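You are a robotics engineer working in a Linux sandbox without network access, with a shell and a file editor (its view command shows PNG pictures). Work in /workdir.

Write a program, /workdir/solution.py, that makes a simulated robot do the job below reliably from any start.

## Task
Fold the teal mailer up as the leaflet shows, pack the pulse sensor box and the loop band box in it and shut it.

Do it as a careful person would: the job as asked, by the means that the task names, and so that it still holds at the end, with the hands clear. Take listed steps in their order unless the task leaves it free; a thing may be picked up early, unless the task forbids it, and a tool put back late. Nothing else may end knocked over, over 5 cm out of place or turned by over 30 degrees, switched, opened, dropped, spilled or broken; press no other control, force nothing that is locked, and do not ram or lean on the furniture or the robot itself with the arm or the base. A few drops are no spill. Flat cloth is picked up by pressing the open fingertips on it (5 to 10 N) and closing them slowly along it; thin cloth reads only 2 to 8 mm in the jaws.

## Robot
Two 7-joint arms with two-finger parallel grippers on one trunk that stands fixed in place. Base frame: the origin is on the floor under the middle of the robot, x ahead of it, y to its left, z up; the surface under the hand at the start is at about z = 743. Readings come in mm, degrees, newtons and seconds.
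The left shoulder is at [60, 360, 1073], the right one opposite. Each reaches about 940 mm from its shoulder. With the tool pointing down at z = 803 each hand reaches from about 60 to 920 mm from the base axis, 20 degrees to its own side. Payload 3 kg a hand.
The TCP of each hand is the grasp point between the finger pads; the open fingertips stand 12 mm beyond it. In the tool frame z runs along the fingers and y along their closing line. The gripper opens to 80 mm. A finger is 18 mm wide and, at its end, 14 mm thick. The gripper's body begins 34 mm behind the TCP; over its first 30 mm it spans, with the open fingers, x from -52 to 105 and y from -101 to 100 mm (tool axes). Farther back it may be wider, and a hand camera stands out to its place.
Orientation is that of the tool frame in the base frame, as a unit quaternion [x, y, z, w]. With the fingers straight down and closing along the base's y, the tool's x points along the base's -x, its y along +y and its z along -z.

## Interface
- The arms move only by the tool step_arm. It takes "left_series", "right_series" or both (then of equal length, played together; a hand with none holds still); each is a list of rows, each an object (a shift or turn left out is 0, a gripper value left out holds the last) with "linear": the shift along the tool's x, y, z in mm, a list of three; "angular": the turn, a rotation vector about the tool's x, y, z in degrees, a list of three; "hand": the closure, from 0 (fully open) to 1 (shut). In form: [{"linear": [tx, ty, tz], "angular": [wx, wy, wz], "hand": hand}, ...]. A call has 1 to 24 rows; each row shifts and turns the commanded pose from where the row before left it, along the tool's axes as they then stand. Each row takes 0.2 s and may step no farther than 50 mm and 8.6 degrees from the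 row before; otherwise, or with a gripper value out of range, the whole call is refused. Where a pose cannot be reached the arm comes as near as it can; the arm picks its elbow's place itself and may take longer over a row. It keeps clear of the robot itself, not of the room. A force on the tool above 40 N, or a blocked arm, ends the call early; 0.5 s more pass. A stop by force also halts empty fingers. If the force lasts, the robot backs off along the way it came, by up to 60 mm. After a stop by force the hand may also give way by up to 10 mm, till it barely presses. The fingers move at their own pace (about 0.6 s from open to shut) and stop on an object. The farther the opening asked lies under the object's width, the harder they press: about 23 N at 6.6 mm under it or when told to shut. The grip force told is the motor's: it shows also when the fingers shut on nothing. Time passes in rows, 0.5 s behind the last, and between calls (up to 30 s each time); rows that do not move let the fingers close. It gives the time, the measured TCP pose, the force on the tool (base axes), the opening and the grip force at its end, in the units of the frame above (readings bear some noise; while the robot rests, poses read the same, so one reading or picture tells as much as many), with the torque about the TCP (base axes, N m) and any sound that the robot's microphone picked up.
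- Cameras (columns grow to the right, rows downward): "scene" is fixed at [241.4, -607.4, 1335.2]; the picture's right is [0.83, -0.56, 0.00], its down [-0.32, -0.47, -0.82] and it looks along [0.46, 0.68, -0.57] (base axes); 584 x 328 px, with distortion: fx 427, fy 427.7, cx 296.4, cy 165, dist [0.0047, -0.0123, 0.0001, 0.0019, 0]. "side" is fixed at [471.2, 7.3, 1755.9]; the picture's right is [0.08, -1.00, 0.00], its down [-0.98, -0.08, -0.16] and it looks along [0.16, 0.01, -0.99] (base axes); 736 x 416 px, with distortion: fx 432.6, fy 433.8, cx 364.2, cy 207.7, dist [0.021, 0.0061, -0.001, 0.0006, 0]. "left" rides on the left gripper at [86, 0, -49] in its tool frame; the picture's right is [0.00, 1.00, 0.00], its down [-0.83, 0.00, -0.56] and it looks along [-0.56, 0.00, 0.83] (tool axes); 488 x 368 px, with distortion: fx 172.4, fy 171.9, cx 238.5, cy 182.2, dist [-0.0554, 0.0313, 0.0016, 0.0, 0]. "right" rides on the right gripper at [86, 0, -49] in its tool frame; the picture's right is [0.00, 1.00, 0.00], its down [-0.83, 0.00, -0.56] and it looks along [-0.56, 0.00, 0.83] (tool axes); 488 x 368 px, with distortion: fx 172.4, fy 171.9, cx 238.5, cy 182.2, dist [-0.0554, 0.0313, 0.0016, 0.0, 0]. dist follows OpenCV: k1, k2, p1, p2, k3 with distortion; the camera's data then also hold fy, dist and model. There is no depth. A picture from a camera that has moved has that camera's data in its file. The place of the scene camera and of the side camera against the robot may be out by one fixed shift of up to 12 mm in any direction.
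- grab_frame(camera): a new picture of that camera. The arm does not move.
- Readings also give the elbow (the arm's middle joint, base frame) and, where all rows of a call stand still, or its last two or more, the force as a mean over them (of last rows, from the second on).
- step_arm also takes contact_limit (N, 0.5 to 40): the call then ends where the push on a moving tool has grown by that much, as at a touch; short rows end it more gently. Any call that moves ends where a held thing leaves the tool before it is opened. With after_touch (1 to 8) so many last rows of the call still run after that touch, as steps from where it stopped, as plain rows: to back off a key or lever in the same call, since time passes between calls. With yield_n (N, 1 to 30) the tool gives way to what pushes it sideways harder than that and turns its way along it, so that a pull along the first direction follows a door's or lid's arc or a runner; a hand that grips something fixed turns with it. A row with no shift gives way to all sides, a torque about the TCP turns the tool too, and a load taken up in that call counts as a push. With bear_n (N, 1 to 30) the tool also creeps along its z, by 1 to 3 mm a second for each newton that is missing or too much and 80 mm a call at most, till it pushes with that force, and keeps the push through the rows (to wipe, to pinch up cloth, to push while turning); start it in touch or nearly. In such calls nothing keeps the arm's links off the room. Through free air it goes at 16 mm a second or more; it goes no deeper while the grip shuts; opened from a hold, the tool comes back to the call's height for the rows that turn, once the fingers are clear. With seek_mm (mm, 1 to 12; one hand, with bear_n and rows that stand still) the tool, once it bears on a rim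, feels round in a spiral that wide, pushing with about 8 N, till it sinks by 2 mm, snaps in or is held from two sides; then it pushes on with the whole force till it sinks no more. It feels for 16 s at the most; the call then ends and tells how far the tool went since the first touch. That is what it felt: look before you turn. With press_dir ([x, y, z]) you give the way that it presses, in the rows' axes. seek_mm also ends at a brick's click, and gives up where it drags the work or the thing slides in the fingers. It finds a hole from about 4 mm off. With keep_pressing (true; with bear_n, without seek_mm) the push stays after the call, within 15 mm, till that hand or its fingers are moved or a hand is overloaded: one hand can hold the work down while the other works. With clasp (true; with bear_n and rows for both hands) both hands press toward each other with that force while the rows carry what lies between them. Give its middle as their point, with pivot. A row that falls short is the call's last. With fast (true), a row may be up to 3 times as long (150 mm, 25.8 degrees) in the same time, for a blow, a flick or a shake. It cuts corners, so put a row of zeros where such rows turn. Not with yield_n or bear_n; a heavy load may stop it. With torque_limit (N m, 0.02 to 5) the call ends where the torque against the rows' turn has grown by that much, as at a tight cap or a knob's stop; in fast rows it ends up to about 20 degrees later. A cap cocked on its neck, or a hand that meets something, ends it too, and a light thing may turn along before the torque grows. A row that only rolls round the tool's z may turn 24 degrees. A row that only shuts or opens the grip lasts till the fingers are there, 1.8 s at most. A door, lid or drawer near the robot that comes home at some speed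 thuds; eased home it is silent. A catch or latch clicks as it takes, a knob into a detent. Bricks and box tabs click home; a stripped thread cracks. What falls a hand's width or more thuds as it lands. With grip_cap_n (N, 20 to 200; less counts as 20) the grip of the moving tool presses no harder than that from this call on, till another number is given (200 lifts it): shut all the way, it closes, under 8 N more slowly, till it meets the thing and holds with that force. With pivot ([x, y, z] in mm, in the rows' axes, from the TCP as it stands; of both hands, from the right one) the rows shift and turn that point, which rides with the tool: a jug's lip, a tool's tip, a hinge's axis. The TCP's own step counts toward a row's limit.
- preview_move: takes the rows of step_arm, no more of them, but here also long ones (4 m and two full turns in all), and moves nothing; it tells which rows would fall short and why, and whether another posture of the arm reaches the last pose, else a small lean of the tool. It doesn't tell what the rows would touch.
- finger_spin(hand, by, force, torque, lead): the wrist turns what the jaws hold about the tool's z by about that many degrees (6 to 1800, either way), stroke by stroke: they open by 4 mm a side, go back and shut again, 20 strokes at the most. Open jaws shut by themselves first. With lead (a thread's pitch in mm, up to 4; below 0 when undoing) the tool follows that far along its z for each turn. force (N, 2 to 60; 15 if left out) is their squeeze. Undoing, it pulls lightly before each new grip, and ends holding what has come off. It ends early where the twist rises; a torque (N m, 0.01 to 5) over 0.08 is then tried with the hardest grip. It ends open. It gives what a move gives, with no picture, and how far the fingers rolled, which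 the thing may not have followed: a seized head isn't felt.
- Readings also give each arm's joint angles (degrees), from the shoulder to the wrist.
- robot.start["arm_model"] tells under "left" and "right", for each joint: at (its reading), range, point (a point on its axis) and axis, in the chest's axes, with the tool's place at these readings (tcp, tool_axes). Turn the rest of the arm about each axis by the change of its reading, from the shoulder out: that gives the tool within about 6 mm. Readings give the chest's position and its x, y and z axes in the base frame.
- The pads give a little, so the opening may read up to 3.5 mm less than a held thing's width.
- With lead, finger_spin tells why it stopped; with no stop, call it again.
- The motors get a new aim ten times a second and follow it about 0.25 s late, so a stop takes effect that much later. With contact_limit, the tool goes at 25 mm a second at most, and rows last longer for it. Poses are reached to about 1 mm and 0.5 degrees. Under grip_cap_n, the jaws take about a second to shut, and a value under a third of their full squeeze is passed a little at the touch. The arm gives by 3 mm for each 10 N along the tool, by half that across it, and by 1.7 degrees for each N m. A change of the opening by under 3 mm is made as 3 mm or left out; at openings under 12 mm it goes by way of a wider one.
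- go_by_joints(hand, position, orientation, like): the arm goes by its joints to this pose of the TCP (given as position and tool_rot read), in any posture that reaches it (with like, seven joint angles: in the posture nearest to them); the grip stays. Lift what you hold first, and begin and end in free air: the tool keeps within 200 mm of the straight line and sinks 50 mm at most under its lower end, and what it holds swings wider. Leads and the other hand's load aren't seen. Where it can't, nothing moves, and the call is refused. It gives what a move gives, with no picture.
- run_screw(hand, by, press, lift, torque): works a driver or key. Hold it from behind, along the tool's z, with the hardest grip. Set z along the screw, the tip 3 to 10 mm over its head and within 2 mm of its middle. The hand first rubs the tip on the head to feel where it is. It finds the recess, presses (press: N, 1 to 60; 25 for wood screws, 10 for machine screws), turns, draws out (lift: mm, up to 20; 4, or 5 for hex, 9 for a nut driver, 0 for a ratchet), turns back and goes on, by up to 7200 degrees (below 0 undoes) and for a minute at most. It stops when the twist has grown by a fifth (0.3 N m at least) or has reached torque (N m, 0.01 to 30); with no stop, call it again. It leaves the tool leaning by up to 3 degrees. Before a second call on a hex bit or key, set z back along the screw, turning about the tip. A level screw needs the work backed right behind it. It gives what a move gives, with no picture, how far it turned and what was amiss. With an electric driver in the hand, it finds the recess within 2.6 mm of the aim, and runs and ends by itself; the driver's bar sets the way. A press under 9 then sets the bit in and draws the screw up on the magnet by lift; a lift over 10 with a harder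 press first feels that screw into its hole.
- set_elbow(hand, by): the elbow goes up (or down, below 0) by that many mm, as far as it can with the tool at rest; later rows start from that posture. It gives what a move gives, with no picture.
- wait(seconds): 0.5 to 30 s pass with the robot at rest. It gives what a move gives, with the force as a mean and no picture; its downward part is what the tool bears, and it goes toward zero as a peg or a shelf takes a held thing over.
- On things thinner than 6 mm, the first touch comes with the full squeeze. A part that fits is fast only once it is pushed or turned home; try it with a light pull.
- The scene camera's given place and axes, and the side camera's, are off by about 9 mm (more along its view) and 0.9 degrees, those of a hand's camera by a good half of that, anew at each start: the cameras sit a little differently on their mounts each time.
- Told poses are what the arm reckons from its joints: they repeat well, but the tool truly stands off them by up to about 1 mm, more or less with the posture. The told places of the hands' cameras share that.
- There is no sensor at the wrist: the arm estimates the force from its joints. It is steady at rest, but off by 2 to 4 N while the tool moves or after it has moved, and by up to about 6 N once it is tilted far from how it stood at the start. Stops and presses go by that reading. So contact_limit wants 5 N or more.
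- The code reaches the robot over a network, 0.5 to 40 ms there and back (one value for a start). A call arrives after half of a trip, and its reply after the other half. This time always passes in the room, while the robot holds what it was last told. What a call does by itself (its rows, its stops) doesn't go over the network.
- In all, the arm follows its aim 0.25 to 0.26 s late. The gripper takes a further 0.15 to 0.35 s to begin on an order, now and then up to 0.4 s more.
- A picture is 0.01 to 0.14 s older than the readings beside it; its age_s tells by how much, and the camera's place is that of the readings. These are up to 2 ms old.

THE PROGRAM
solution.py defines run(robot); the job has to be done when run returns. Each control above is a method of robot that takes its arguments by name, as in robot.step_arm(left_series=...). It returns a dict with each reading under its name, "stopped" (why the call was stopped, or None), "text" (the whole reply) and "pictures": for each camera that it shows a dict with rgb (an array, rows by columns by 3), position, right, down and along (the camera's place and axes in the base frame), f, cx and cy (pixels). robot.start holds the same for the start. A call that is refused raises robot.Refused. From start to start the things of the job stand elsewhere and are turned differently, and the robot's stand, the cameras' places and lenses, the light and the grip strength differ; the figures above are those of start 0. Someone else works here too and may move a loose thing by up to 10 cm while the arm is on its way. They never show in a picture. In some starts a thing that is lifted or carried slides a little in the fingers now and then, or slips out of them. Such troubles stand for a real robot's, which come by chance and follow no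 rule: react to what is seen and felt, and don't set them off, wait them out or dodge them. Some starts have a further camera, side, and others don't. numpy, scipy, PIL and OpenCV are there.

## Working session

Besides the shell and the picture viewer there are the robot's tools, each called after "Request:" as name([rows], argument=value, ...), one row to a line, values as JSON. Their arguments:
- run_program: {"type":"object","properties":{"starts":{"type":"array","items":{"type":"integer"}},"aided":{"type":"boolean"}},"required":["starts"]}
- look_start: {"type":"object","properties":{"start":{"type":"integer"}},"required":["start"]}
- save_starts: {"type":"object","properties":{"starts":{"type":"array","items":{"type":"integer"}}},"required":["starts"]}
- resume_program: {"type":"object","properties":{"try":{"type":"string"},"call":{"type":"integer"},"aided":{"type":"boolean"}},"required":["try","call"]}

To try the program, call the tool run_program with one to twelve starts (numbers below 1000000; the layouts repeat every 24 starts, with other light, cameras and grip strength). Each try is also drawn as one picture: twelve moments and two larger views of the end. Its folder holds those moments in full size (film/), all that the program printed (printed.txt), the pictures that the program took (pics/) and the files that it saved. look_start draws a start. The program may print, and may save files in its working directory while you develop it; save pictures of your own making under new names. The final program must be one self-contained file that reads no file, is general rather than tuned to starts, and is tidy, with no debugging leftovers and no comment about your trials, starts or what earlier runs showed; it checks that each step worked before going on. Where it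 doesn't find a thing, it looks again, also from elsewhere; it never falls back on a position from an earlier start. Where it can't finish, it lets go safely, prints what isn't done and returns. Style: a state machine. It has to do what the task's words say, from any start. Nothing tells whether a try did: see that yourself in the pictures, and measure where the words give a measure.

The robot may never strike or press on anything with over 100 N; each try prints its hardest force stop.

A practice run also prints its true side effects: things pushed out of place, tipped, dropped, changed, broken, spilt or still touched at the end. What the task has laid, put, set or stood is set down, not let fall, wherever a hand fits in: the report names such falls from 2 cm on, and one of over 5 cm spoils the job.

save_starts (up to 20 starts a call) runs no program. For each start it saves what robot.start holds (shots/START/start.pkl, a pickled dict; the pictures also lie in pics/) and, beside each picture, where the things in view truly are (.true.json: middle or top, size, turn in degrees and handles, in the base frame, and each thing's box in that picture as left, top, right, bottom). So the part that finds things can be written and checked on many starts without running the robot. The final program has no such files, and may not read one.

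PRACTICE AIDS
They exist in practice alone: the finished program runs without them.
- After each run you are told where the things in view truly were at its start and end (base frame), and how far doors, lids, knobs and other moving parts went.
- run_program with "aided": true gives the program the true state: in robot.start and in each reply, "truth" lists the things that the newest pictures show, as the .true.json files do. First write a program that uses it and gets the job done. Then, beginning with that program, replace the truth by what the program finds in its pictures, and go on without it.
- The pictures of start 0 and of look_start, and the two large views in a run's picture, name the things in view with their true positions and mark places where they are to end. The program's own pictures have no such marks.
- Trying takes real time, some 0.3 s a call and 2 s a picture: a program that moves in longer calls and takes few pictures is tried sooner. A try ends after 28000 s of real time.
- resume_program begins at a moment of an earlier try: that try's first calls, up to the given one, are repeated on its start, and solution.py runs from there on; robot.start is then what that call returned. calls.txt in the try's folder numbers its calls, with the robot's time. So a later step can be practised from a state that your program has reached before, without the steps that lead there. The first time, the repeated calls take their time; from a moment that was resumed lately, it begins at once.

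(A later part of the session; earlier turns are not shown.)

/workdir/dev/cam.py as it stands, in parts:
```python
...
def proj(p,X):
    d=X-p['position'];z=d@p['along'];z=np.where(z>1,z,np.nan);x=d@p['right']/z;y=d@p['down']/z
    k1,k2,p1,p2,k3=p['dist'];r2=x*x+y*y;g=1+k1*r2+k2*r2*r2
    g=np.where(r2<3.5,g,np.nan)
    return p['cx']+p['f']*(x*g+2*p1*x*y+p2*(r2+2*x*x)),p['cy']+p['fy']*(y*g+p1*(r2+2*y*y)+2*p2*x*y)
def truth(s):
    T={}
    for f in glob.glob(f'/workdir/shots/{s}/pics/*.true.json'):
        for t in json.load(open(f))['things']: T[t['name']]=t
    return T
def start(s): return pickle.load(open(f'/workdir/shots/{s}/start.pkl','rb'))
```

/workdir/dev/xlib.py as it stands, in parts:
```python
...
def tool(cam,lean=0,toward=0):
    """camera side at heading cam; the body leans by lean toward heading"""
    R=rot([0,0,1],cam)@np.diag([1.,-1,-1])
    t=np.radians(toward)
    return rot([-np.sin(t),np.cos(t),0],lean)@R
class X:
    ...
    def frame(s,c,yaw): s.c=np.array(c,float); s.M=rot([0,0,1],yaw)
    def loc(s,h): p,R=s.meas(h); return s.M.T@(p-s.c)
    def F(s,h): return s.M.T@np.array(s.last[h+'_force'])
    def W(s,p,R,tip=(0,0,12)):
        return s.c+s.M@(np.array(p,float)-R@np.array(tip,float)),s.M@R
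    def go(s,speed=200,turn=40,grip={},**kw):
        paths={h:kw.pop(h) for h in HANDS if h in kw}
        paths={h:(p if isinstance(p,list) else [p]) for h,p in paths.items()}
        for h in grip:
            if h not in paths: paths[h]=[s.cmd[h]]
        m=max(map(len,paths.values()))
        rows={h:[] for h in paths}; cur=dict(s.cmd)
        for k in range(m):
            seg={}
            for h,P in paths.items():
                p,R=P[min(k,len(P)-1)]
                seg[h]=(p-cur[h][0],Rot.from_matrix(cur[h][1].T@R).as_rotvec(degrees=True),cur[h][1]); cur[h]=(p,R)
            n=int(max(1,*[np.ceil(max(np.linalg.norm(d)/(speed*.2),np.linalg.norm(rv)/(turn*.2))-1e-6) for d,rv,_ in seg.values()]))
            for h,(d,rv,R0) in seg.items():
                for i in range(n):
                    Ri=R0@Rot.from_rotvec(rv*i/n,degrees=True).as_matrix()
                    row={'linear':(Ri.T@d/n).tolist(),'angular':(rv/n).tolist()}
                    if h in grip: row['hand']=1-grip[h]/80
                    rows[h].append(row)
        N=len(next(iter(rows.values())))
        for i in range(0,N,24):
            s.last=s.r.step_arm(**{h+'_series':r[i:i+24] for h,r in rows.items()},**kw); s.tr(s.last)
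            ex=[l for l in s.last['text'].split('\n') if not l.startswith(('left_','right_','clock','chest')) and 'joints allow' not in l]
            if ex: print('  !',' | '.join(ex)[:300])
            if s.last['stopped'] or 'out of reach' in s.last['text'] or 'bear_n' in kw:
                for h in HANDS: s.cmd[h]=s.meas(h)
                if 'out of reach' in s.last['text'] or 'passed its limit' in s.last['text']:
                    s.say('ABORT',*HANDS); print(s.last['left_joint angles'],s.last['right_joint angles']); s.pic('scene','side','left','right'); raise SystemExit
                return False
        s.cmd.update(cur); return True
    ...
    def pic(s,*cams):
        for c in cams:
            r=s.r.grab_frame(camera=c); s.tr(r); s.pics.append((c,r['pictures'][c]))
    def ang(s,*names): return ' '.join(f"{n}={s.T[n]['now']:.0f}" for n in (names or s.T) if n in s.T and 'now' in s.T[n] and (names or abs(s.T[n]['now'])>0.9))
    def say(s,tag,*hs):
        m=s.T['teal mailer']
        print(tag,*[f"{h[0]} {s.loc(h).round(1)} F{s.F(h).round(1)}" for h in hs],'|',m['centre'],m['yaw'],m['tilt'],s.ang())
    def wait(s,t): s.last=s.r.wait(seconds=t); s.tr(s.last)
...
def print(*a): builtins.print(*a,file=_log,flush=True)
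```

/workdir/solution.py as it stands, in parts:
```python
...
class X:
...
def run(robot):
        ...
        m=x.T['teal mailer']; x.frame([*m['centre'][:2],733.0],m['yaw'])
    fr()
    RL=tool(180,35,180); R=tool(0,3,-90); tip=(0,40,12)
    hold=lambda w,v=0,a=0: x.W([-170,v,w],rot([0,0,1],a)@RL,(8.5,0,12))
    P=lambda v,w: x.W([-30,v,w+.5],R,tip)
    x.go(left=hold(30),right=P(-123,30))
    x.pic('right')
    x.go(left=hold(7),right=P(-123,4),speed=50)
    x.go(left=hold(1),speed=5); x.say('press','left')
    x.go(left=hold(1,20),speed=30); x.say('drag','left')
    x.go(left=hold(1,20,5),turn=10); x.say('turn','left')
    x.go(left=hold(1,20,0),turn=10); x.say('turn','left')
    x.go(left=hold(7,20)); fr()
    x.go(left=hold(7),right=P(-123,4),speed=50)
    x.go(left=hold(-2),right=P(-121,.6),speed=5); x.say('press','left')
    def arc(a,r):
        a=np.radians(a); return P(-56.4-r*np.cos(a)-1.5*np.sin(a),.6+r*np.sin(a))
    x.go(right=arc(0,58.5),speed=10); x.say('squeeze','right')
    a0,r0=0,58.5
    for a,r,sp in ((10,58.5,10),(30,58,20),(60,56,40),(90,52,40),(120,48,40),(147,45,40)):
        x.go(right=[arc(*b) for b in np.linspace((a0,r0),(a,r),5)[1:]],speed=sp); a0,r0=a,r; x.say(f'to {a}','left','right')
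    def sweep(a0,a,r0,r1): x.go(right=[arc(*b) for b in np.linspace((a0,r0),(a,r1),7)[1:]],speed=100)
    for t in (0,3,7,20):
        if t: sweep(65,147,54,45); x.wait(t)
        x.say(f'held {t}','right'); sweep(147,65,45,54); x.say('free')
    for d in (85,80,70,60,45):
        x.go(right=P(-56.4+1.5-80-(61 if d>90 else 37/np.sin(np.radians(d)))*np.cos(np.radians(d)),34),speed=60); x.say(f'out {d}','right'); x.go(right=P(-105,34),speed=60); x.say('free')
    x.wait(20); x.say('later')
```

Request:
run_program(starts=[35], aided=true)

```text
start 35: the program ran to its end; ended at 104 s after 38 calls; force stops 0; side effects: member box left inner is still touched; picture: runs/022_start35/film.png
truly, at the start (base frame, mm): teal mailer middle [584.0, 38.0, 735.0], turned -91.0 degrees; pulse sensor box middle [731.0, 289.0, 742.0], turned -118.0 degrees; teal mailer inside top [588.0, 38.0, 736.0], turned -91.0 degrees; loop band box middle [602.0, -280.0, 742.0], turned 21.0 degrees; teal mailer right inner wall middle [581.0, -158.0, 735.0], turned to 0.0 degrees (shut 90.0, open 0.0); teal mailer right wall top middle [582.0, -125.0, 735.0], turned to 0.0 degrees (shut 90.0, open 0.0); teal mailer right back ear middle [668.0, -83.0, 735.0], turned to 0.0 degrees (shut 90.0, open 0.0); teal mailer right outer wall middle [582.0, -91.0, 735.0], turned to -0.0 degrees (shut 90.0, open 0.0); teal mailer right lid wing middle [756.0, -74.0, 735.0], turned to 0.0 degrees (shut 90.0, open 0.0); teal mailer left inner wall middle [586.0, 234.0, 735.0], turned to 0.0 degrees (shut 90.0, open 0.0); teal mailer left front ear middle [500.0, 159.0, 735.0], turned to -0.0 degrees (shut 90.0, open 0.0); teal mailer left wall top middle [586.0, 201.0,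 735.0], turned to 0.0 degrees (shut 90.0, open 0.0); teal mailer right front ear middle [497.0, -81.0, 735.0], turned to -0.0 degrees (shut 90.0, open 0.0); teal mailer left outer wall middle [585.0, 167.0, 735.0], turned to -0.0 degrees (shut 90.0, open 0.0); teal mailer back wall middle [671.0, 37.0, 735.0], turned to -0.0 degrees (shut 90.0, open 0.0); teal mailer left back ear middle [671.0, 157.0, 735.0], turned to 0.0 degrees (shut 90.0, open 0.0)
truly, at the end (base frame, mm): teal mailer middle [603.0, 39.0, 735.0], turned -90.0 degrees; pulse sensor box middle [731.0, 289.0, 742.0], turned -118.0 degrees; teal mailer inside top [607.0, 39.0, 736.0], turned -90.0 degrees; loop band box middle [602.0, -280.0, 742.0], turned 21.0 degrees; teal mailer left wall top middle [604.0, 202.0, 735.0], turned to -0.2 degrees (shut 90.0, open 0.0); teal mailer left inner wall middle [604.0, 235.0, 735.0], turned to 0.3 degrees (shut 90.0, open 0.0); teal mailer left outer wall middle [604.0, 168.0, 735.0], turned to -0.1 degrees (shut 90.0, open 0.0); teal mailer front wall middle [517.0, 39.0, 735.0], turned to 1.2 degrees (shut 90.0, open 0.0); teal mailer left front ear middle [518.0, 159.0, 735.0], turned to 0.0 degrees (shut 90.0, open 0.0); teal mailer left back ear middle [690.0, 159.0, 735.0], turned to 0.0 degrees (shut 90.0, open 0.0); teal mailer right front ear middle [517.0, -81.0, 735.0], turned to -0.0 degrees (shut 90.0, open 0.0); teal mailer back wall middle [691.0, 39.0, 735.0], turned to -0.1 degrees (shut 90.0, open 0.0); teal mailer right outer wall middle [603.0, -90.0, 735.0], turned to 0.0 degrees (shut 90.0, open 0.0); teal mailer left lid wing middle [777.0, 148.0, 735.0], turned to 0.0 degrees (shut 90.0, open 0.0); teal mailer right wall top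 middle [603.0, -124.0, 735.0], turned to 0.0 degrees (shut 90.0, open 0.0); teal mailer right back ear middle [689.0, -81.0, 735.0], turned to 0.0 degrees (shut 90.0, open 0.0)
truly, parts that move: teal mailer right inner wall turns from 90 (shut) to 0 (open) degrees: 0 at the start, 0 to 0 on the way, 0 at the end; teal mailer right wall top turns from 90 (shut) to 0 (open) degrees: 0 at the start, 0 to 0 on the way, 0 at the end; teal mailer right back ear turns from 90 (shut) to 0 (open) degrees: 0 at the start, 0 to 0.1 on the way, 0 at the end; teal mailer right outer wall turns from 90 (shut) to 0 (open) degrees: -0 at the start, -0 to 0.1 on the way, 0 at the end; teal mailer right lid wing turns from 90 (shut) to 0 (open) degrees: 0 at the start, 0 to 0 on the way, 0 at the end; teal mailer left inner wall turns from 90 (shut) to 0 (open) degrees: 0 at the start, 0 to 0.3 on the way, 0.3 at the end; teal mailer left front ear turns from 90 (shut) to 0 (open) degrees: -0 at the start, -0 to -0 on the way, 0 at the end; teal mailer left wall top turns from 90 (shut) to 0 (open) degrees: 0 at the start, -0.2 to 0 on the way, -0.2 at the end
```

```bash
cd /workdir && dev/log
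```

```text
/workdir/runs/022_start35
press l [-170.4 0.6 18.7] F[ 1.5 -3.4 10.1] | [584, 38, 735] -91 0 
drag l [-170.6 19.6 18.7] F[-0.9 -3.6 9.5] | [598, 38, 735] -92 0 
turn l [-170.6 20.1 18.7] F[ 0.5 -1.3 9.3] | [609, 38, 735] -88 0 
turn l [-170.2 20.4 18.7] F[ 0.4 -1.7 9.5] | [602, 39, 735] -90 0 
press l [-170.8 0.1 18.4] F[-0.7 -4.8 17.5] | [602, 39, 735] -90 0 
squeeze r [-30.7 -77. 15.4] F[-1.3 -3.1 -1.3] | [603, 39, 735] -90 0 
to 10 l [-171. 0.9 18.6] F[-0.1 -2. 16.7] r [-30.2 -75. 26. ] F[-0.5 0.6 -2.4] | [604, 39, 735] -90 0 front=1
to 30 l [-171. 0.9 18.6] F[-0.2 -1.9 16.4] r [-30.6 -68.2 45. ] F[-1.8 -0.9 -1.8] | [604, 39, 735] -90 0 front=1
to 60 l [-171. 0.9 18.6] F[-0.2 -1.7 15.8] r [-30.5 -46.1 64.1] F[ 0.3 0.9 -1.3] | [604, 39, 735] -90 0 front=1
to 90 l [-171. 0.9 18.6] F[-0. -2.4 16.7] r [-30.5 -18.9 67.6] F[-0.1 -0.6 -1. ] | [604, 39, 735] -90 0 front=1
to 120 l [-171. 0.9 18.6] F[-0. -2. 16.9] r [-30.5 5.9 57.5] F[-1.6 0.6 -0.1] | [604, 39, 735] -90 0 front=1
to 147 l [-171. 0.9 18.6] F[-0.5 -2.3 17.1] r [-30.6 19.7 40.5] F[-0.3 0.2 -2. ] | [604, 39, 735] -90 0 front=1
held 0 r [-30.6 19.7 40.5] F[-0.3 0.2 -2. ] | [604, 39, 735] -90 0 front=1
free | [604, 39, 735] -90 0 front=1
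held 3 r [-30.1 19.6 40.2] F[-1.8 -1.1 -0.5] | [604, 39, 735] -90 0 front=1
free | [604, 39, 735] -90 0 front=1
held 7 r [-30.2 19.5 40.3] F[-0.2 -1.5 -1.4] | [603, 39, 735] -90 0 front=1
free | [603, 39, 735] -90 0 front=1
held 20 r [-29.9 19.7 40.3] F[ 0.2 -2.3 -0.3] | [603, 39, 735] -90 0 front=1
free | [603, 39, 735] -90 0 front=1
out 85 r [-30.4 -99.1 49.4] F[-0.2 -0.2 -1.1] | [603, 39, 735] -90 0 front=1
free | [603, 39, 735] -90 0 front=1
out 80 r [ -30.8 -102.1 49.7] F[ 0.3 1.4 -0.9] | [603, 39, 735] -90 0 front=1
free | [603, 39, 735] -90 0 front=1
out 70 r [ -30.5 -108.5 49.8] F[ 0.1 0.2 -2.1] | [603, 39, 735] -90 0 front=1
free | [603, 39, 735] -90 0 front=1
out 60 r [ -30.3 -117.1 49.1] F[-1.4 1.2 -2.4] | [603, 39, 735] -90 0 front=1
free | [603, 39, 735] -90 0 front=1
out 45 r [ -30.7 -132.6 49.6] F[-0.5 0.5 -1.4] | [603, 39, 735] -90 0 front=1
free | [603, 39, 735] -90 0 front=1
later | [603, 39, 735] -90 0 front=1
```

```bash
cd /workdir && cat > dev/e2.py <<'EOF'

def run(robot):
    x=X(robot)
    def fr():
        m=x.T['teal mailer']; x.frame([*m['centre'][:2],733.0],m['yaw'])
    fr()
    P=lambda u,w: x.W([u,0,w+.5],tool(0),(-8.7,0,12))
    def st(tag): print(tag,round(x.last['clock'],1),'l u',x.loc('left')[0].round(1),'F',x.F('left').round(1)[[0,2]],'r u',(x.loc('right')[0]-8.7).round(1),'F',x.F('right').round(1)[0],x.T['teal mailer']['centre'][1])
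    x.go(right=P(232,30),left=x.W([-170,0,30],tool(180)),grip={'right':0})
    for lean,w in ((0,-3),(30,-4)):
        hold=lambda w: x.W([-130,0,w],tool(180,lean,180),(8.5,0,12))
        fr()
        x.go(left=hold(7),right=P(230,4),speed=50)
        x.go(left=hold(w),right=P(227,.8),speed=5); st('press')
        for u in (225,224,223,221,218,210):
            x.go(right=P(u,.8),speed=20); st(f'u {u}')
            if u in (223,210):
                for k in range(2): x.go(right=[P(u,.8+.1*(i%2)) for i in range(10)]); st('  rows')
                x.wait(5); st('  wait')
        x.go(left=hold(12),right=P(215,4),speed=50)
EOF
cat dev/xlib.py dev/e2.py > solution.py
```

```text
(no output)
```

Request:
run_program(starts=[35], aided=true)

```text
start 35: the program ran to its end; ended at 66 s after 31 calls; force stops 0; side effects: none; picture: runs/023_start35/film.png
truly, at the start (base frame, mm): teal mailer middle [584.0, 38.0, 735.0], turned -91.0 degrees; pulse sensor box middle [731.0, 289.0, 742.0], turned -118.0 degrees; teal mailer inside top [588.0, 38.0, 736.0], turned -91.0 degrees; loop band box middle [602.0, -280.0, 742.0], turned 21.0 degrees; teal mailer right inner wall middle [581.0, -158.0, 735.0], turned to 0.0 degrees (shut 90.0, open 0.0); teal mailer right wall top middle [582.0, -125.0, 735.0], turned to 0.0 degrees (shut 90.0, open 0.0); teal mailer right back ear middle [668.0, -83.0, 735.0], turned to 0.0 degrees (shut 90.0, open 0.0); teal mailer right outer wall middle [582.0, -91.0, 735.0], turned to -0.0 degrees (shut 90.0, open 0.0); teal mailer right lid wing middle [756.0, -74.0, 735.0], turned to 0.0 degrees (shut 90.0, open 0.0); teal mailer left inner wall middle [586.0, 234.0, 735.0], turned to 0.0 degrees (shut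 90.0, open 0.0); teal mailer left front ear middle [500.0, 159.0, 735.0], turned to -0.0 degrees (shut 90.0, open 0.0); teal mailer left wall top middle [586.0, 201.0, 735.0], turned to 0.0 degrees (shut 90.0, open 0.0); teal mailer right front ear middle [497.0, -81.0, 735.0], turned to -0.0 degrees (shut 90.0, open 0.0); teal mailer left outer wall middle [585.0, 167.0, 735.0], turned to -0.0 degrees (shut 90.0, open 0.0); teal mailer back wall middle [671.0, 37.0, 735.0], turned to -0.0 degrees (shut 90.0, open 0.0); teal mailer left back ear middle [671.0, 157.0, 735.0], turned to 0.0 degrees (shut 90.0, open 0.0)
truly, at the end (base frame, mm): teal mailer middle [589.0, 64.0, 735.0], turned -92.0 degrees; pulse sensor box middle [731.0, 289.0, 742.0], turned -118.0 degrees; teal mailer inside top [593.0, 64.0, 736.0], turned -92.0 degrees; loop band box middle [602.0, -280.0, 742.0], turned 21.0 degrees; teal mailer left outer wall middle [594.0, 193.0, 735.0], turned to -0.0 degrees (shut 90.0, open 0.0); teal mailer right inner wall middle [581.0, -132.0, 735.0], turned to -0.0 degrees (shut 90.0, open 0.0); teal mailer left wall top middle [595.0, 227.0, 735.0], turned to 0.6 degrees (shut 90.0, open 0.0); teal mailer right wall top middle [582.0, -99.0, 735.0], turned to -0.0 degrees (shut 90.0, open 0.0); teal mailer left inner wall middle [596.0, 260.0, 735.0], turned to -0.0 degrees (shut 90.0, open 0.0); teal mailer left front ear middle [508.0, 187.0, 735.0], turned to 0.0 degrees (shut 90.0, open 0.0); teal mailer left back ear middle [679.0, 181.0, 735.0], turned to 0.1 degrees (shut 90.0, open 0.0); teal mailer right outer wall middle [584.0, -65.0, 735.0], turned to 0.2 degrees (shut 90.0, open 0.0); teal mailer right front ear middle [499.0, -52.0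, 735.0], turned to 0.0 degrees (shut 90.0, open 0.0); teal mailer front wall middle [502.0, 67.0, 735.0], turned to 0.0 degrees (shut 90.0, open 0.0); teal mailer right back ear middle [670.0, -59.0, 735.0], turned to 0.0 degrees (shut 90.0, open 0.0); teal mailer back wall middle [676.0, 61.0, 735.0], turned to 0.0 degrees (shut 90.0, open 0.0)
truly, parts that move: teal mailer right inner wall turns from 90 (shut) to 0 (open) degrees: 0 at the start, 0 to 0.1 on the way, -0 at the end; teal mailer right wall top turns from 90 (shut) to 0 (open) degrees: 0 at the start, 0 to 0.1 on the way, -0 at the end; teal mailer right back ear turns from 90 (shut) to 0 (open) degrees: 0 at the start, 0 to 0 on the way, 0 at the end; teal mailer right outer wall turns from 90 (shut) to 0 (open) degrees: -0 at the start, -0 to 0.5 on the way, 0.2 at the end; teal mailer right lid wing turns from 90 (shut) to 0 (open) degrees: 0 at the start, 0 to 0 on the way, 0 at the end; teal mailer left inner wall turns from 90 (shut) to 0 (open) degrees: 0 at the start, 0 to 0 on the way, -0 at the end; teal mailer left front ear turns from 90 (shut) to 0 (open) degrees: -0 at the start, -0 to -0 on the way, 0 at the end; teal mailer left wall top turns from 90 (shut) to 0 (open) degrees: 0 at the start, 0 to 0.6 on the way, 0.6 at the end
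```

```bash
cd /workdir && dev/log
```

```text
/workdir/runs/023_start35
press 7.3 l u -121.6 F [-1.9 16.9] r u 227 F -1.6 38
u 225 8 l u -121.6 F [-1.8 16.9] r u 225.1 F -0.4 38
u 224 8.7 l u -121.6 F [-1.7 17.1] r u 225.1 F 1.3 38
u 223 9.4 l u -121.7 F [-1.8 16.8] r u 224.9 F 4 38
 rows 11.9 l u -121.7 F [-2.1 16.5] r u 224.8 F 3.7 38
 rows 14.4 l u -121.7 F [-2. 16.7] r u 224.8 F 3.7 38
 wait 19.9 l u -121.9 F [-2.4 16.9] r u 224.8 F 3 38
u 221 20.6 l u -122.1 F [-2.8 16.5] r u 224.5 F 5.4 39
u 218 21.3 l u -123.2 F [-6.6 16.5] r u 223 F 10 40
u 210 22.2 l u -125.9 F [-11.3 17.5] r u 218.5 F 18.5 44
 rows 24.7 l u -125.9 F [-11.2 17.5] r u 218.4 F 18.4 44
 rows 27.2 l u -126 F [-11.5 17.4] r u 218.4 F 18.4 44
 wait 32.8 l u -126 F [-11.6 17.8] r u 218.3 F 18.3 44
press 38.4 l u -127.7 F [ 0.7 23.7] r u 227 F 1.1 51
u 225 39.1 l u -127.7 F [ 0. 25.9] r u 225.3 F 2.7 51
u 224 39.8 l u -127.7 F [ 0.2 24.4] r u 225.2 F 5.9 51
u 223 40.5 l u -127.7 F [ 0.4 24.2] r u 225.2 F 6 51
 rows 43 l u -127.7 F [ 0.3 24.1] r u 225.2 F 5.9 51
 rows 45.5 l u -127.7 F [ 0.3 24.2] r u 225.2 F 5.9 51
 wait 51 l u -127.7 F [ 0.1 24. ] r u 225.1 F 5.8 51
u 221 51.7 l u -128.1 F [-0.4 24.2] r u 224.8 F 8.8 51
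u 218 52.5 l u -129.7 F [-2.7 21.9] r u 223 F 12.4 53
u 210 53.4 l u -133.6 F [-10.8 21.5] r u 218.4 F 18.8 58
 rows 55.9 l u -133.6 F [-11. 21.2] r u 218.3 F 18.6 58
 rows 58.4 l u -133.7 F [-11. 21.2] r u 218.3 F 18.4 58
 wait 63.9 l u -133.7 F [-11.3 21.3] r u 218.2 F 18.3 58
```

```bash
cd /workdir
cp runs/022_start35/solution.py /tmp/s.py; python - <<'EOF'
s=open('/tmp/s.py').read()
s=s[s.index('def run(robot)'):]
i=s.index("    x.go(left=hold(1),speed=5)"); j=s.index("    x.go(left=hold(-2)")
s=s[:i]+s[j:]
s=s.replace('hold(-2)','hold(-4)').replace('arc(0,58.5)','arc(0,57)').replace('0,58.5\n','0,57\n').replace('((10,58.5,10),(30,58,20),(60,56,40)','((3,57,10),(10,57,10),(30,57,20),(60,55,40)')
s=s.replace("    def sweep","    if x.T['front wall']['now']<20: return\n    def sweep")
open('/workdir/dev/e2.py','w').write('\n'+s)
EOF
cat dev/xlib.py dev/e2.py > solution.py
```

```text
(no output)
```

Request:
run_program(starts=[35], aided=true)

```text
start 35: the program ran to its end; ended at 18 s after 12 calls; force stops 0; side effects: member box left inner is still touched; picture: runs/024_start35/film.png
truly, at the start (base frame, mm): teal mailer middle [584.0, 38.0, 735.0], turned -91.0 degrees; pulse sensor box middle [731.0, 289.0, 742.0], turned -118.0 degrees; teal mailer inside top [588.0, 38.0, 736.0], turned -91.0 degrees; loop band box middle [602.0, -280.0, 742.0], turned 21.0 degrees; teal mailer right inner wall middle [581.0, -158.0, 735.0], turned to 0.0 degrees (shut 90.0, open 0.0); teal mailer right wall top middle [582.0, -125.0, 735.0], turned to 0.0 degrees (shut 90.0, open 0.0); teal mailer right back ear middle [668.0, -83.0, 735.0], turned to 0.0 degrees (shut 90.0, open 0.0); teal mailer right outer wall middle [582.0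, -91.0, 735.0], turned to -0.0 degrees (shut 90.0, open 0.0); teal mailer right lid wing middle [756.0, -74.0, 735.0], turned to 0.0 degrees (shut 90.0, open 0.0); teal mailer left inner wall middle [586.0, 234.0, 735.0], turned to 0.0 degrees (shut 90.0, open 0.0); teal mailer left front ear middle [500.0, 159.0, 735.0], turned to -0.0 degrees (shut 90.0, open 0.0); teal mailer left wall top middle [586.0, 201.0, 735.0], turned to 0.0 degrees (shut 90.0, open 0.0); teal mailer right front ear middle [497.0, -81.0, 735.0], turned to -0.0 degrees (shut 90.0, open 0.0); teal mailer left outer wall middle [585.0, 167.0, 735.0], turned to -0.0 degrees (shut 90.0, open 0.0); teal mailer back wall middle [671.0, 37.0, 735.0], turned to -0.0 degrees (shut 90.0, open 0.0); teal mailer left back ear middle [671.0, 157.0, 735.0], turned to 0.0 degrees (shut 90.0, open 0.0)
truly, at the end (base frame, mm): teal mailer middle [587.0, 38.0, 735.0], turned -90.0 degrees; pulse sensor box middle [731.0, 289.0, 742.0], turned -118.0 degrees; teal mailer inside top [591.0, 38.0, 736.0], turned -90.0 degrees; loop band box middle [602.0, -280.0, 742.0], turned 21.0 degrees; teal mailer left wall top middle [588.0, 201.0, 735.0], turned to -0.3 degrees (shut 90.0, open 0.0); teal mailer left inner wall middle [588.0, 235.0, 735.0], turned to 0.4 degrees (shut 90.0, open 0.0); teal mailer left outer wall middle [588.0, 167.0, 735.0], turned to 0.0 degrees (shut 90.0, open 0.0); teal mailer back wall middle [674.0, 38.0, 735.0], turned to 0.0 degrees (shut 90.0, open 0.0); teal mailer left back ear middle [673.0, 158.0, 735.0], turned to 0.0 degrees (shut 90.0, open 0.0); teal mailer left front ear middle [502.0, 159.0, 735.0], turned to 0.0 degrees (shut 90.0, open 0.0); teal mailer front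 wall middle [501.0, 39.0, 735.0], turned to 1.0 degrees (shut 90.0, open 0.0); teal mailer lid middle [760.0, 38.0, 735.0], turned to -0.0 degrees (shut 90.0, open 0.0); teal mailer right outer wall middle [587.0, -91.0, 735.0], turned to 0.1 degrees (shut 90.0, open 0.0); teal mailer right back ear middle [672.0, -82.0, 735.0], turned to -0.0 degrees (shut 90.0, open 0.0); teal mailer left lid wing middle [761.0, 147.0, 735.0], turned to 0.1 degrees (shut 90.0, open 0.0); teal mailer right front ear middle [501.0, -81.0, 735.0], turned to -0.0 degrees (shut 90.0, open 0.0)
truly, parts that move: teal mailer right inner wall turns from 90 (shut) to 0 (open) degrees: 0 at the start, 0 to 0 on the way, 0 at the end; teal mailer right wall top turns from 90 (shut) to 0 (open) degrees: 0 at the start, -0.1 to 0 on the way, -0.1 at the end; teal mailer right back ear turns from 90 (shut) to 0 (open) degrees: 0 at the start, 0 to 0 on the way, -0 at the end; teal mailer right outer wall turns from 90 (shut) to 0 (open) degrees: -0 at the start, -0 to 0.1 on the way, 0.1 at the end; teal mailer right lid wing turns from 90 (shut) to 0 (open) degrees: 0 at the start, 0 to 0 on the way, 0 at the end; teal mailer left inner wall turns from 90 (shut) to 0 (open) degrees: 0 at the start, 0 to 0.4 on the way, 0.4 at the end; teal mailer left front ear turns from 90 (shut) to 0 (open) degrees: -0 at the start, -0 to -0 on the way, 0 at the end; teal mailer left wall top turns from 90 (shut) to 0 (open) degrees: 0 at the start, -0.3 to 0 on the way, -0.3 at the end
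```

```bash
cd /workdir && dev/log
```

```text
/workdir/runs/024_start35
press l [-170.4 0.1 18.4] F[ 0.2 -6.6 21.6] | [584, 38, 735] -91 0 
squeeze r [-30.2 -75.3 15.4] F[ 1.2 -5.5 -1.2] | [587, 38, 735] -90 0 
to 3 l [-170.7 1.6 18.5] F[-0.2 -2.6 20.7] r [-30.1 -75.1 17.3] F[ 1.3 -5.1 -4.5] | [587, 38, 735] -90 0 front=2
to 10 l [-170.7 1.7 18.5] F[ 0.1 -1.8 20. ] r [-30.5 -72.7 25.6] F[-0.4 -0.7 -0.8] | [587, 38, 735] -90 0 front=1
to 30 l [-170.7 1.7 18.5] F[-0.5 -2.5 21. ] r [-30.5 -66.8 43.3] F[-0.5 0.1 -1.9] | [587, 38, 735] -90 0 front=1
to 60 l [-170.7 1.7 18.5] F[-0.3 -2.6 20.6] r [-30.9 -45.9 63.4] F[ 0.7 -1.1 -2.8] | [587, 38, 735] -90 0 front=1
to 90 l [-170.7 1.7 18.5] F[-0.1 -2.2 20.8] r [-30. -18.4 67.1] F[-0.6 -1.3 -1.8] | [587, 38, 735] -90 0 front=1
to 120 l [-170.7 1.7 18.5] F[-0.4 -2.7 21. ] r [-30.4 5.4 56.9] F[-0.8 -1.2 -0.9] | [587, 38, 735] -90 0 front=1
to 147 l [-170.7 1.7 18.5] F[-0.8 -2.8 20.8] r [-30.8 19.6 39.3] F[-0.8 0.9 -0.9] | [587, 38, 735] -90 0 front=1
```

```bash
cd /workdir && python - <<'EOF'
s=open('dev/e2.py').read()
s=s.replace("    a0,r0=0,57\n","""    x.go(right=arc(4,57),speed=5); x.say('first','right')
    x.go(right=[P(-121,5),P(-121,2)],speed=20); x.go(right=P(-121,0.2),speed=5); x.say('down','right')
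    x.go(right=P(-113.4,0.2),speed=10); x.say('squeeze','right')
    a0,r0=0,57
""").replace('(3,57,10),(10,57,10)','(3,57,5),(6,57,5),(10,57,5),(20,57,10)').replace("x.say(f'to {a}','left','right')","x.say(f'to {a}','right')")
open('/workdir/dev/e2.py','w').write(s)
EOF
cat dev/xlib.py dev/e2.py > solution.py
```

```text
(no output)
```

Request:
run_program(starts=[35], aided=true)

```text
start 35: the program ran to its end; ended at 26 s after 18 calls; force stops 0; side effects: member box left side is still touched; member box left inner is still touched; picture: runs/025_start35/film.png
truly, at the start (base frame, mm): teal mailer middle [584.0, 38.0, 735.0], turned -91.0 degrees; pulse sensor box middle [731.0, 289.0, 742.0], turned -118.0 degrees; teal mailer inside top [588.0, 38.0, 736.0], turned -91.0 degrees; loop band box middle [602.0, -280.0, 742.0], turned 21.0 degrees; teal mailer right inner wall middle [581.0, -158.0, 735.0], turned to 0.0 degrees (shut 90.0, open 0.0); teal mailer right wall top middle [582.0, -125.0, 735.0], turned to 0.0 degrees (shut 90.0, open 0.0); teal mailer right back ear middle [668.0, -83.0, 735.0], turned to 0.0 degrees (shut 90.0, open 0.0); teal mailer right outer wall middle [582.0, -91.0, 735.0], turned to -0.0 degrees (shut 90.0, open 0.0); teal mailer right lid wing middle [756.0, -74.0, 735.0], turned to 0.0 degrees (shut 90.0, open 0.0); teal mailer left inner wall middle [586.0, 234.0, 735.0], turned to 0.0 degrees (shut 90.0, open 0.0); teal mailer left front ear middle [500.0, 159.0, 735.0], turned to -0.0 degrees (shut 90.0, open 0.0); teal mailer left wall top middle [586.0, 201.0, 735.0], turned to 0.0 degrees (shut 90.0, open 0.0); teal mailer right front ear middle [497.0, -81.0, 735.0], turned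 to -0.0 degrees (shut 90.0, open 0.0); teal mailer left outer wall middle [585.0, 167.0, 735.0], turned to -0.0 degrees (shut 90.0, open 0.0); teal mailer back wall middle [671.0, 37.0, 735.0], turned to -0.0 degrees (shut 90.0, open 0.0); teal mailer left back ear middle [671.0, 157.0, 735.0], turned to 0.0 degrees (shut 90.0, open 0.0)
truly, at the end (base frame, mm): teal mailer middle [623.0, 47.0, 735.0], turned -80.0 degrees; pulse sensor box middle [731.0, 289.0, 742.0], turned -118.0 degrees; teal mailer inside top [627.0, 47.0, 737.0], turned -80.0 degrees; loop band box middle [602.0, -280.0, 742.0], turned 21.0 degrees; teal mailer left wall top middle [594.0, 207.0, 735.0], turned to -0.0 degrees (shut 90.0, open 0.0); teal mailer left inner wall middle [589.0, 240.0, 735.0], turned to 0.1 degrees (shut 90.0, open 0.0); teal mailer left outer wall middle [600.0, 174.0, 735.0], turned to 0.2 degrees (shut 90.0, open 0.0); teal mailer front wall middle [537.0, 32.0, 737.0], turned to 3.8 degrees (shut 90.0, open 0.0); teal mailer left front ear middle [518.0, 150.0, 737.0], turned to 1.1 degrees (shut 90.0, open 0.0); teal mailer left back ear middle [686.0, 180.0, 737.0], turned to 1.1 degrees (shut 90.0, open 0.0); teal mailer back wall middle [708.0, 62.0, 737.0], turned to 4.5 degrees (shut 90.0, open 0.0); teal mailer right outer wall middle [645.0, -80.0, 735.0], turned to -0.6 degrees (shut 90.0, open 0.0); teal mailer right front ear middle [559.0, -86.0, 737.0], turned to -0.1 degrees (shut 90.0, open 0.0); teal mailer right back ear middle [728.0, -57.0, 738.0], turned to -0.1 degrees (shut 90.0, open 0.0); teal mailer left lid wing middle [773.0, 184.0, 748.0], turned to 0.4 degrees (shut 90.0, open 0.0); teal mailer lid middle [792.0, 76.0, 748.0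], turned to 4.3 degrees (shut 90.0, open 0.0)
truly, parts that move: teal mailer right inner wall turns from 90 (shut) to 0 (open) degrees: 0 at the start, 0 to 0 on the way, 0 at the end; teal mailer right wall top turns from 90 (shut) to 0 (open) degrees: 0 at the start, 0 to 0 on the way, -0 at the end; teal mailer right back ear turns from 90 (shut) to 0 (open) degrees: 0 at the start, -0.1 to 0 on the way, -0.1 at the end; teal mailer right outer wall turns from 90 (shut) to 0 (open) degrees: -0 at the start, -0.6 to -0 on the way, -0.6 at the end; teal mailer right lid wing turns from 90 (shut) to 0 (open) degrees: 0 at the start, 0 to 0 on the way, 0 at the end; teal mailer left inner wall turns from 90 (shut) to 0 (open) degrees: 0 at the start, 0 to 5.8 on the way, 0.1 at the end; teal mailer left front ear turns from 90 (shut) to 0 (open) degrees: -0 at the start, -0 to 1.1 on the way, 1.1 at the end; teal mailer left wall top turns from 90 (shut) to 0 (open) degrees: 0 at the start, -0.3 to 9.9 on the way, -0 at the end
```

```bash
cd /workdir && dev/log
```

```text
/workdir/runs/025_start35
press l [-170.4 0.1 18.4] F[ 0.2 -6.6 21.6] | [584, 38, 735] -91 0 
squeeze r [-30.2 -75.3 15.4] F[ 1.2 -5.5 -1.2] | [587, 38, 735] -90 0 
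first r [-30. -75. 18.6] F[-0.4 -3.5 -4. ] | [587, 38, 736] -90 0 front=2
down r [-31.3 -81.9 15.6] F[ 0.1 0.5 -0.8] | [587, 38, 735] -90 0 front=1
squeeze r [-30.5 -75.3 15.1] F[-0.6 -4.5 0.1] | [587, 38, 735] -90 0 
to 3 r [-30.7 -75.1 17.6] F[-1.3 -3. -1.6] | [587, 38, 736] -90 0 front=2
to 6 r [-30.7 -75. 20.7] F[-2. -4.4 -2.5] | [587, 38, 740] -90 1 linner=1 ltop=1 front=2
to 10 r [-30.3 -74.8 24. ] F[-2.4 -3. -2.9] | [588, 39, 744] -90 3 linner=2 ltop=2 front=2
to 20 r [-31.1 -73.8 33.7] F[-0.2 -6.7 -3.1] | [589, 40, 755] -90 7 linner=4 ltop=3 front=4
to 30 r [-30.4 -69.9 42.1] F[-1.5 -8.2 -3.5] | [593, 41, 764] -89 10 linner=6 ltop=5 front=5
to 60 r [-29.7 -48.8 61.5] F[ 4.3 -8.8 -2.3] | [617, 53, 784] -81 20 linner=5 ltop=10 louter=5 lB=1 front=11
to 90 r [-30.1 -17.7 67.2] F[ 0. -1.3 -1.2] | [623, 47, 735] -80 0 lE=1 back=4 lB=1 front=4
to 120 r [-30.8 6.1 57.2] F[-1.8 0.8 0.3] | [623, 47, 735] -80 0 lE=1 back=4 lB=1 front=4
to 147 r [-30. 20.7 40.4] F[-1. -0. -1.5] | [623, 47, 735] -80 0 lE=1 back=4 lB=1 front=4 lid=4
```

```bash
cd /workdir
cat dev/cam.py; cat > dev/tops.py <<'EOF'
import sys; sys.path.insert(0,'dev')
from cam import *
import cv2,numpy as np
ims=[]
for s in range(24):
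    st=start(s); P=st['pictures']; z=[t for t in truth(s).values() if t['name']=='teal mailer'][0]['centre'][2] if isinstance(truth(s),dict) else 740
    xs=np.arange(1000,350,-4.);ys=np.arange(620,-620,-4.)
    G=np.stack(np.broadcast_arrays(xs[:,None],ys[None],z-2.),-1)
    p=P.get('side',P['scene'])
    uv=proj(p,G.reshape(-1,3)).reshape(len(xs),len(ys),2).astype('float32')
    im=cv2.remap(np.ascontiguousarray(np.array(p['rgb'])[...,::-1]),uv[...,0],uv[...,1],cv2.INTER_LINEAR)
    for x in (400,500,800,900): im[(1000-x)//4,::4]=(0,0,255)
    cv2.putText(im,f"{s}{'' if 'side' in P else ' sc'}",(2,14),0,.5,(0,255,255),2); ims.append(im)
cv2.imwrite('view/b.png',np.vstack([np.hstack(ims[i:i+4]) for i in range(0,24,4)]))
EOF
python dev/tops.py
```

```text
import pickle,numpy as np,cv2,json,glob
def proj(p,X):
    d=X-p['position'];z=d@p['along'];z=np.where(z>1,z,np.nan);x=d@p['right']/z;y=d@p['down']/z
    k1,k2,p1,p2,k3=p['dist'];r2=x*x+y*y;g=1+k1*r2+k2*r2*r2
    g=np.where(r2<3.5,g,np.nan)
    return p['cx']+p['f']*(x*g+2*p1*x*y+p2*(r2+2*x*x)),p['cy']+p['fy']*(y*g+p1*(r2+2*y*y)+2*p2*x*y)
def truth(s):
    T={}
    for f in glob.glob(f'/workdir/shots/{s}/pics/*.true.json'):
        for t in json.load(open(f))['things']: T[t['name']]=t
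    return T
def start(s): return pickle.load(open(f'/workdir/shots/{s}/start.pkl','rb'))Traceback (most recent call last):
  File "/workdir/dev/tops.py", line 10, in <module>
    uv=proj(p,G.reshape(-1,3)).reshape(len(xs),len(ys),2).astype('float32')
       ^^^^^^^^^^^^^^^^^^^^^^^^^^^^^^^
AttributeError: 'tuple' object has no attribute 'reshape'
```

View /workdir/view/b.png

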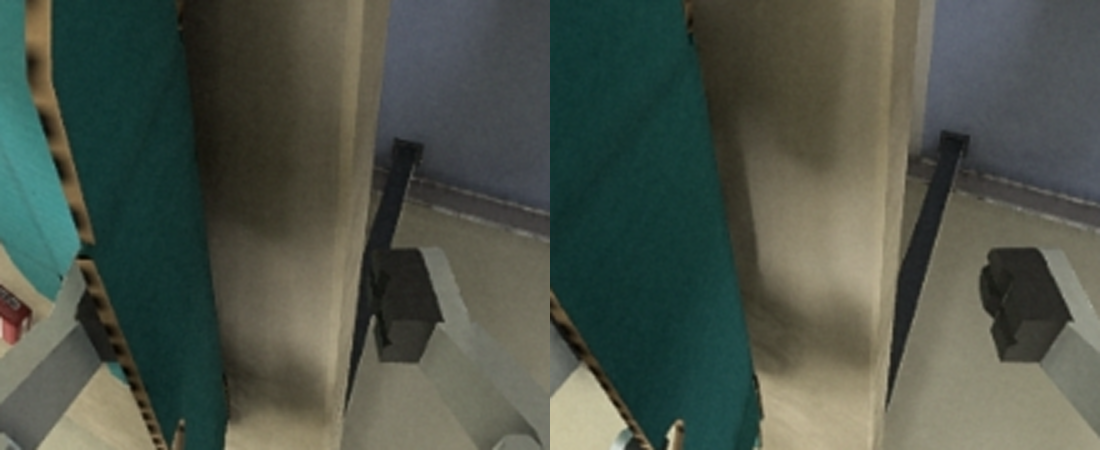

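```bash
cd /workdir && sed -i 's/uv=proj(p,G.reshape(-1,3)).reshape(len(xs),len(ys),2)/uv=np.stack(proj(p,G),-1)/' dev/tops.py && python dev/tops.py && echo ok
```

```text
ok
```

View /workdir/view/b.png

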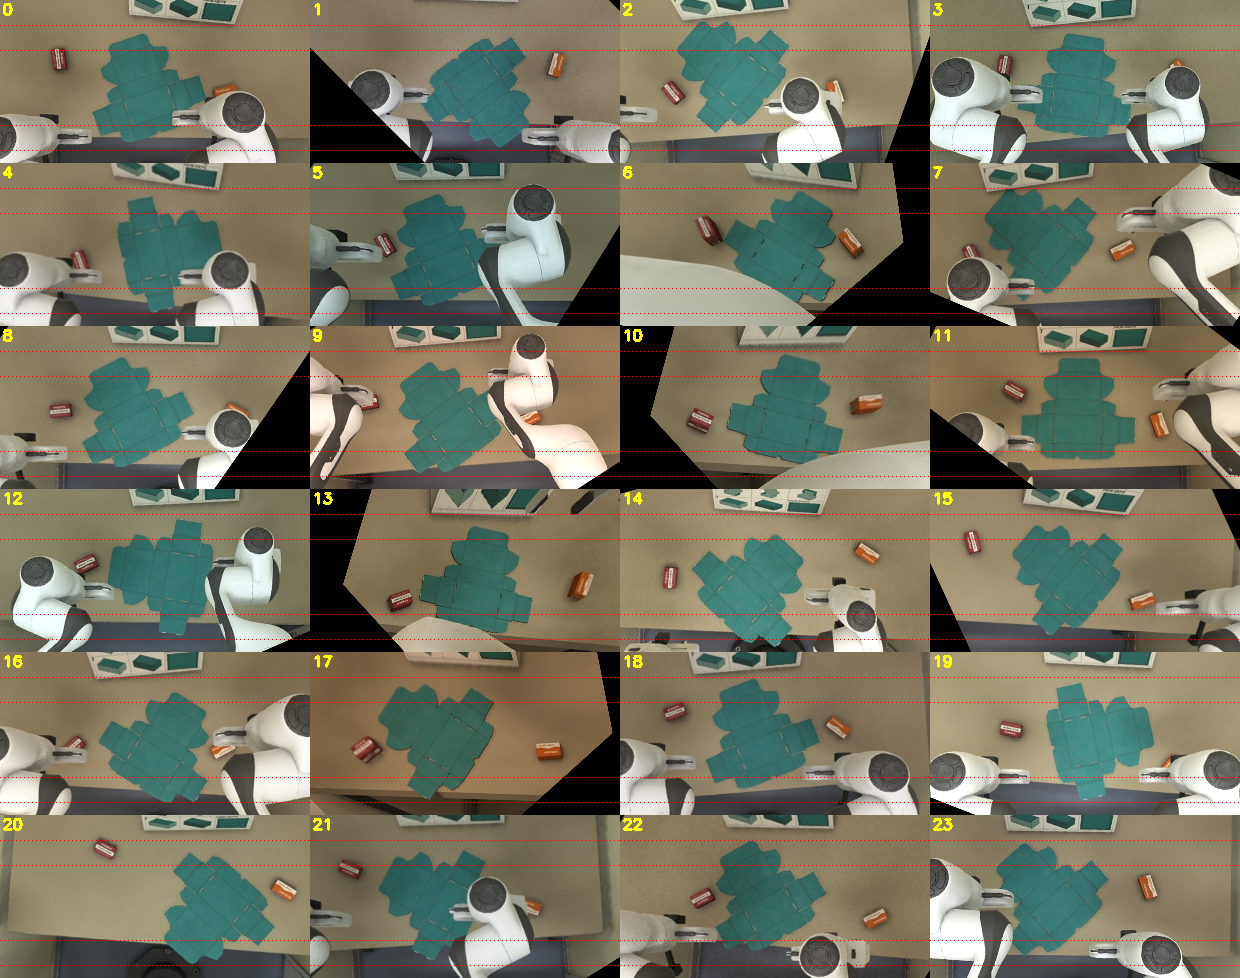

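```bash
cd /workdir && python - <<'EOF'
s=open('dev/xlib.py').read()
s=s.replace("p,R=P[min(k,len(P)-1)]\n","p,R,*o=P[min(k,len(P)-1)]\n                if o: grip={**grip,h:o[0]}\n")
open('dev/xlib.py','w').write(s)
EOF
cat > dev/e2.py <<'EOF'

def run(robot):
    x=X(robot)
    def fr():
        m=x.T['teal mailer']; x.frame([*m['centre'][:2],733.0],m['yaw'])
    fr()
    hold=lambda w,s=-1: x.W([s*170,5,w],tool(90-90*s,30,90-90*s),(8.5,0,12))
    x.go(left=hold(30),right=hold(30,1),grip={'left':60,'right':60}); x.go(left=hold(7),right=hold(7,1),speed=50)
    x.go(left=hold(0),right=hold(0,1),speed=7); x.say('press','left','right')
    x.frame([525,-30,733],-90)
    x.go(left=hold(0),right=hold(0,1),speed=60); x.say('drag','left','right')
    x.go(left=hold(40),right=hold(40,1)); fr(); x.say('up')
    def pry(t,o,w,s0=-20.5):
        return (*x.W([35,-56.4-s0,w],tool(0,t,90),(0,-o/2-13.5,12)),o)
    x.go(right=pry(-2,76,30,-24.5)); x.pic('right'); x.go(right=pry(-2,76,6,-24.5),speed=50); x.go(right=pry(-2,76,-2,-24.5),speed=5); x.say('press','right')
    x.go(right=pry(-2,68,-2)); x.say(f"shut {x.last['right_gripper_width']} {x.last['right_grip_force']}",'right')
    x.go(right=pry(4,68,-2),turn=5); x.say('first','right')
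    x.go(right=pry(4,76,-2,-24.5));x.go(right=pry(-2,76,-2,-24.5),turn=5); x.say('down','right')
    x.go(right=pry(-2,68,-2))
    for t,o in ((4,68),(10,68),(20,64),(30,61),(40,58)):
        x.go(right=pry(t,o,-2),turn=8); x.say(f"t {t} {x.last['right_gripper_width']} {x.last['right_grip_force']}",'right')
    x.go(right=pry(20,66,-2),turn=20); x.say('back','right')
    x.go(right=pry(15,80,8)); x.say('free','right')
    x.go(right=pry(0,80,80)); fr()
    R=tool(0,3,90)
    P=lambda v,w: x.W([-40,v,w+.5],R,(0,-40,12))
    def arc(a,r):
        a=np.radians(a); return P(56.4+r*np.cos(a)+1.5*np.sin(a),.4+r*np.sin(a))
    x.go(left=hold(20),right=P(287,80)); x.pic('right'); x.go(left=hold(7),right=P(287,4),speed=60)
    x.go(left=hold(-4),right=P(286,.4),speed=5); x.say('press','left','right')
    x.go(right=arc(0,222),speed=10); x.say('squeeze','right')
    x.go(right=arc(1.5,222),speed=5); x.say('first','right')
    x.go(right=[P(287,6),P(287,2)],speed=20); x.go(right=P(287,0.2),speed=5); x.say('down','right')
    x.go(right=arc(0,222),speed=10)
    a0,r0=0,222
    for a,r,sp in ((2,222,5),(10,222,20),(30,221,50),(60,220,80),(90,217,80),(120,212,80),(150,205,80),(160,205,80),(85,215,100)):
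        x.go(right=[arc(*b) for b in np.linspace((a0,r0),(a,r),9)[1:]],speed=sp); a0,r0=a,r; x.say(f'to {a}','right')
        if a==160: x.wait(15); x.say('held')
EOF
cat dev/xlib.py dev/e2.py > solution.py
```

```text
(no output)
```

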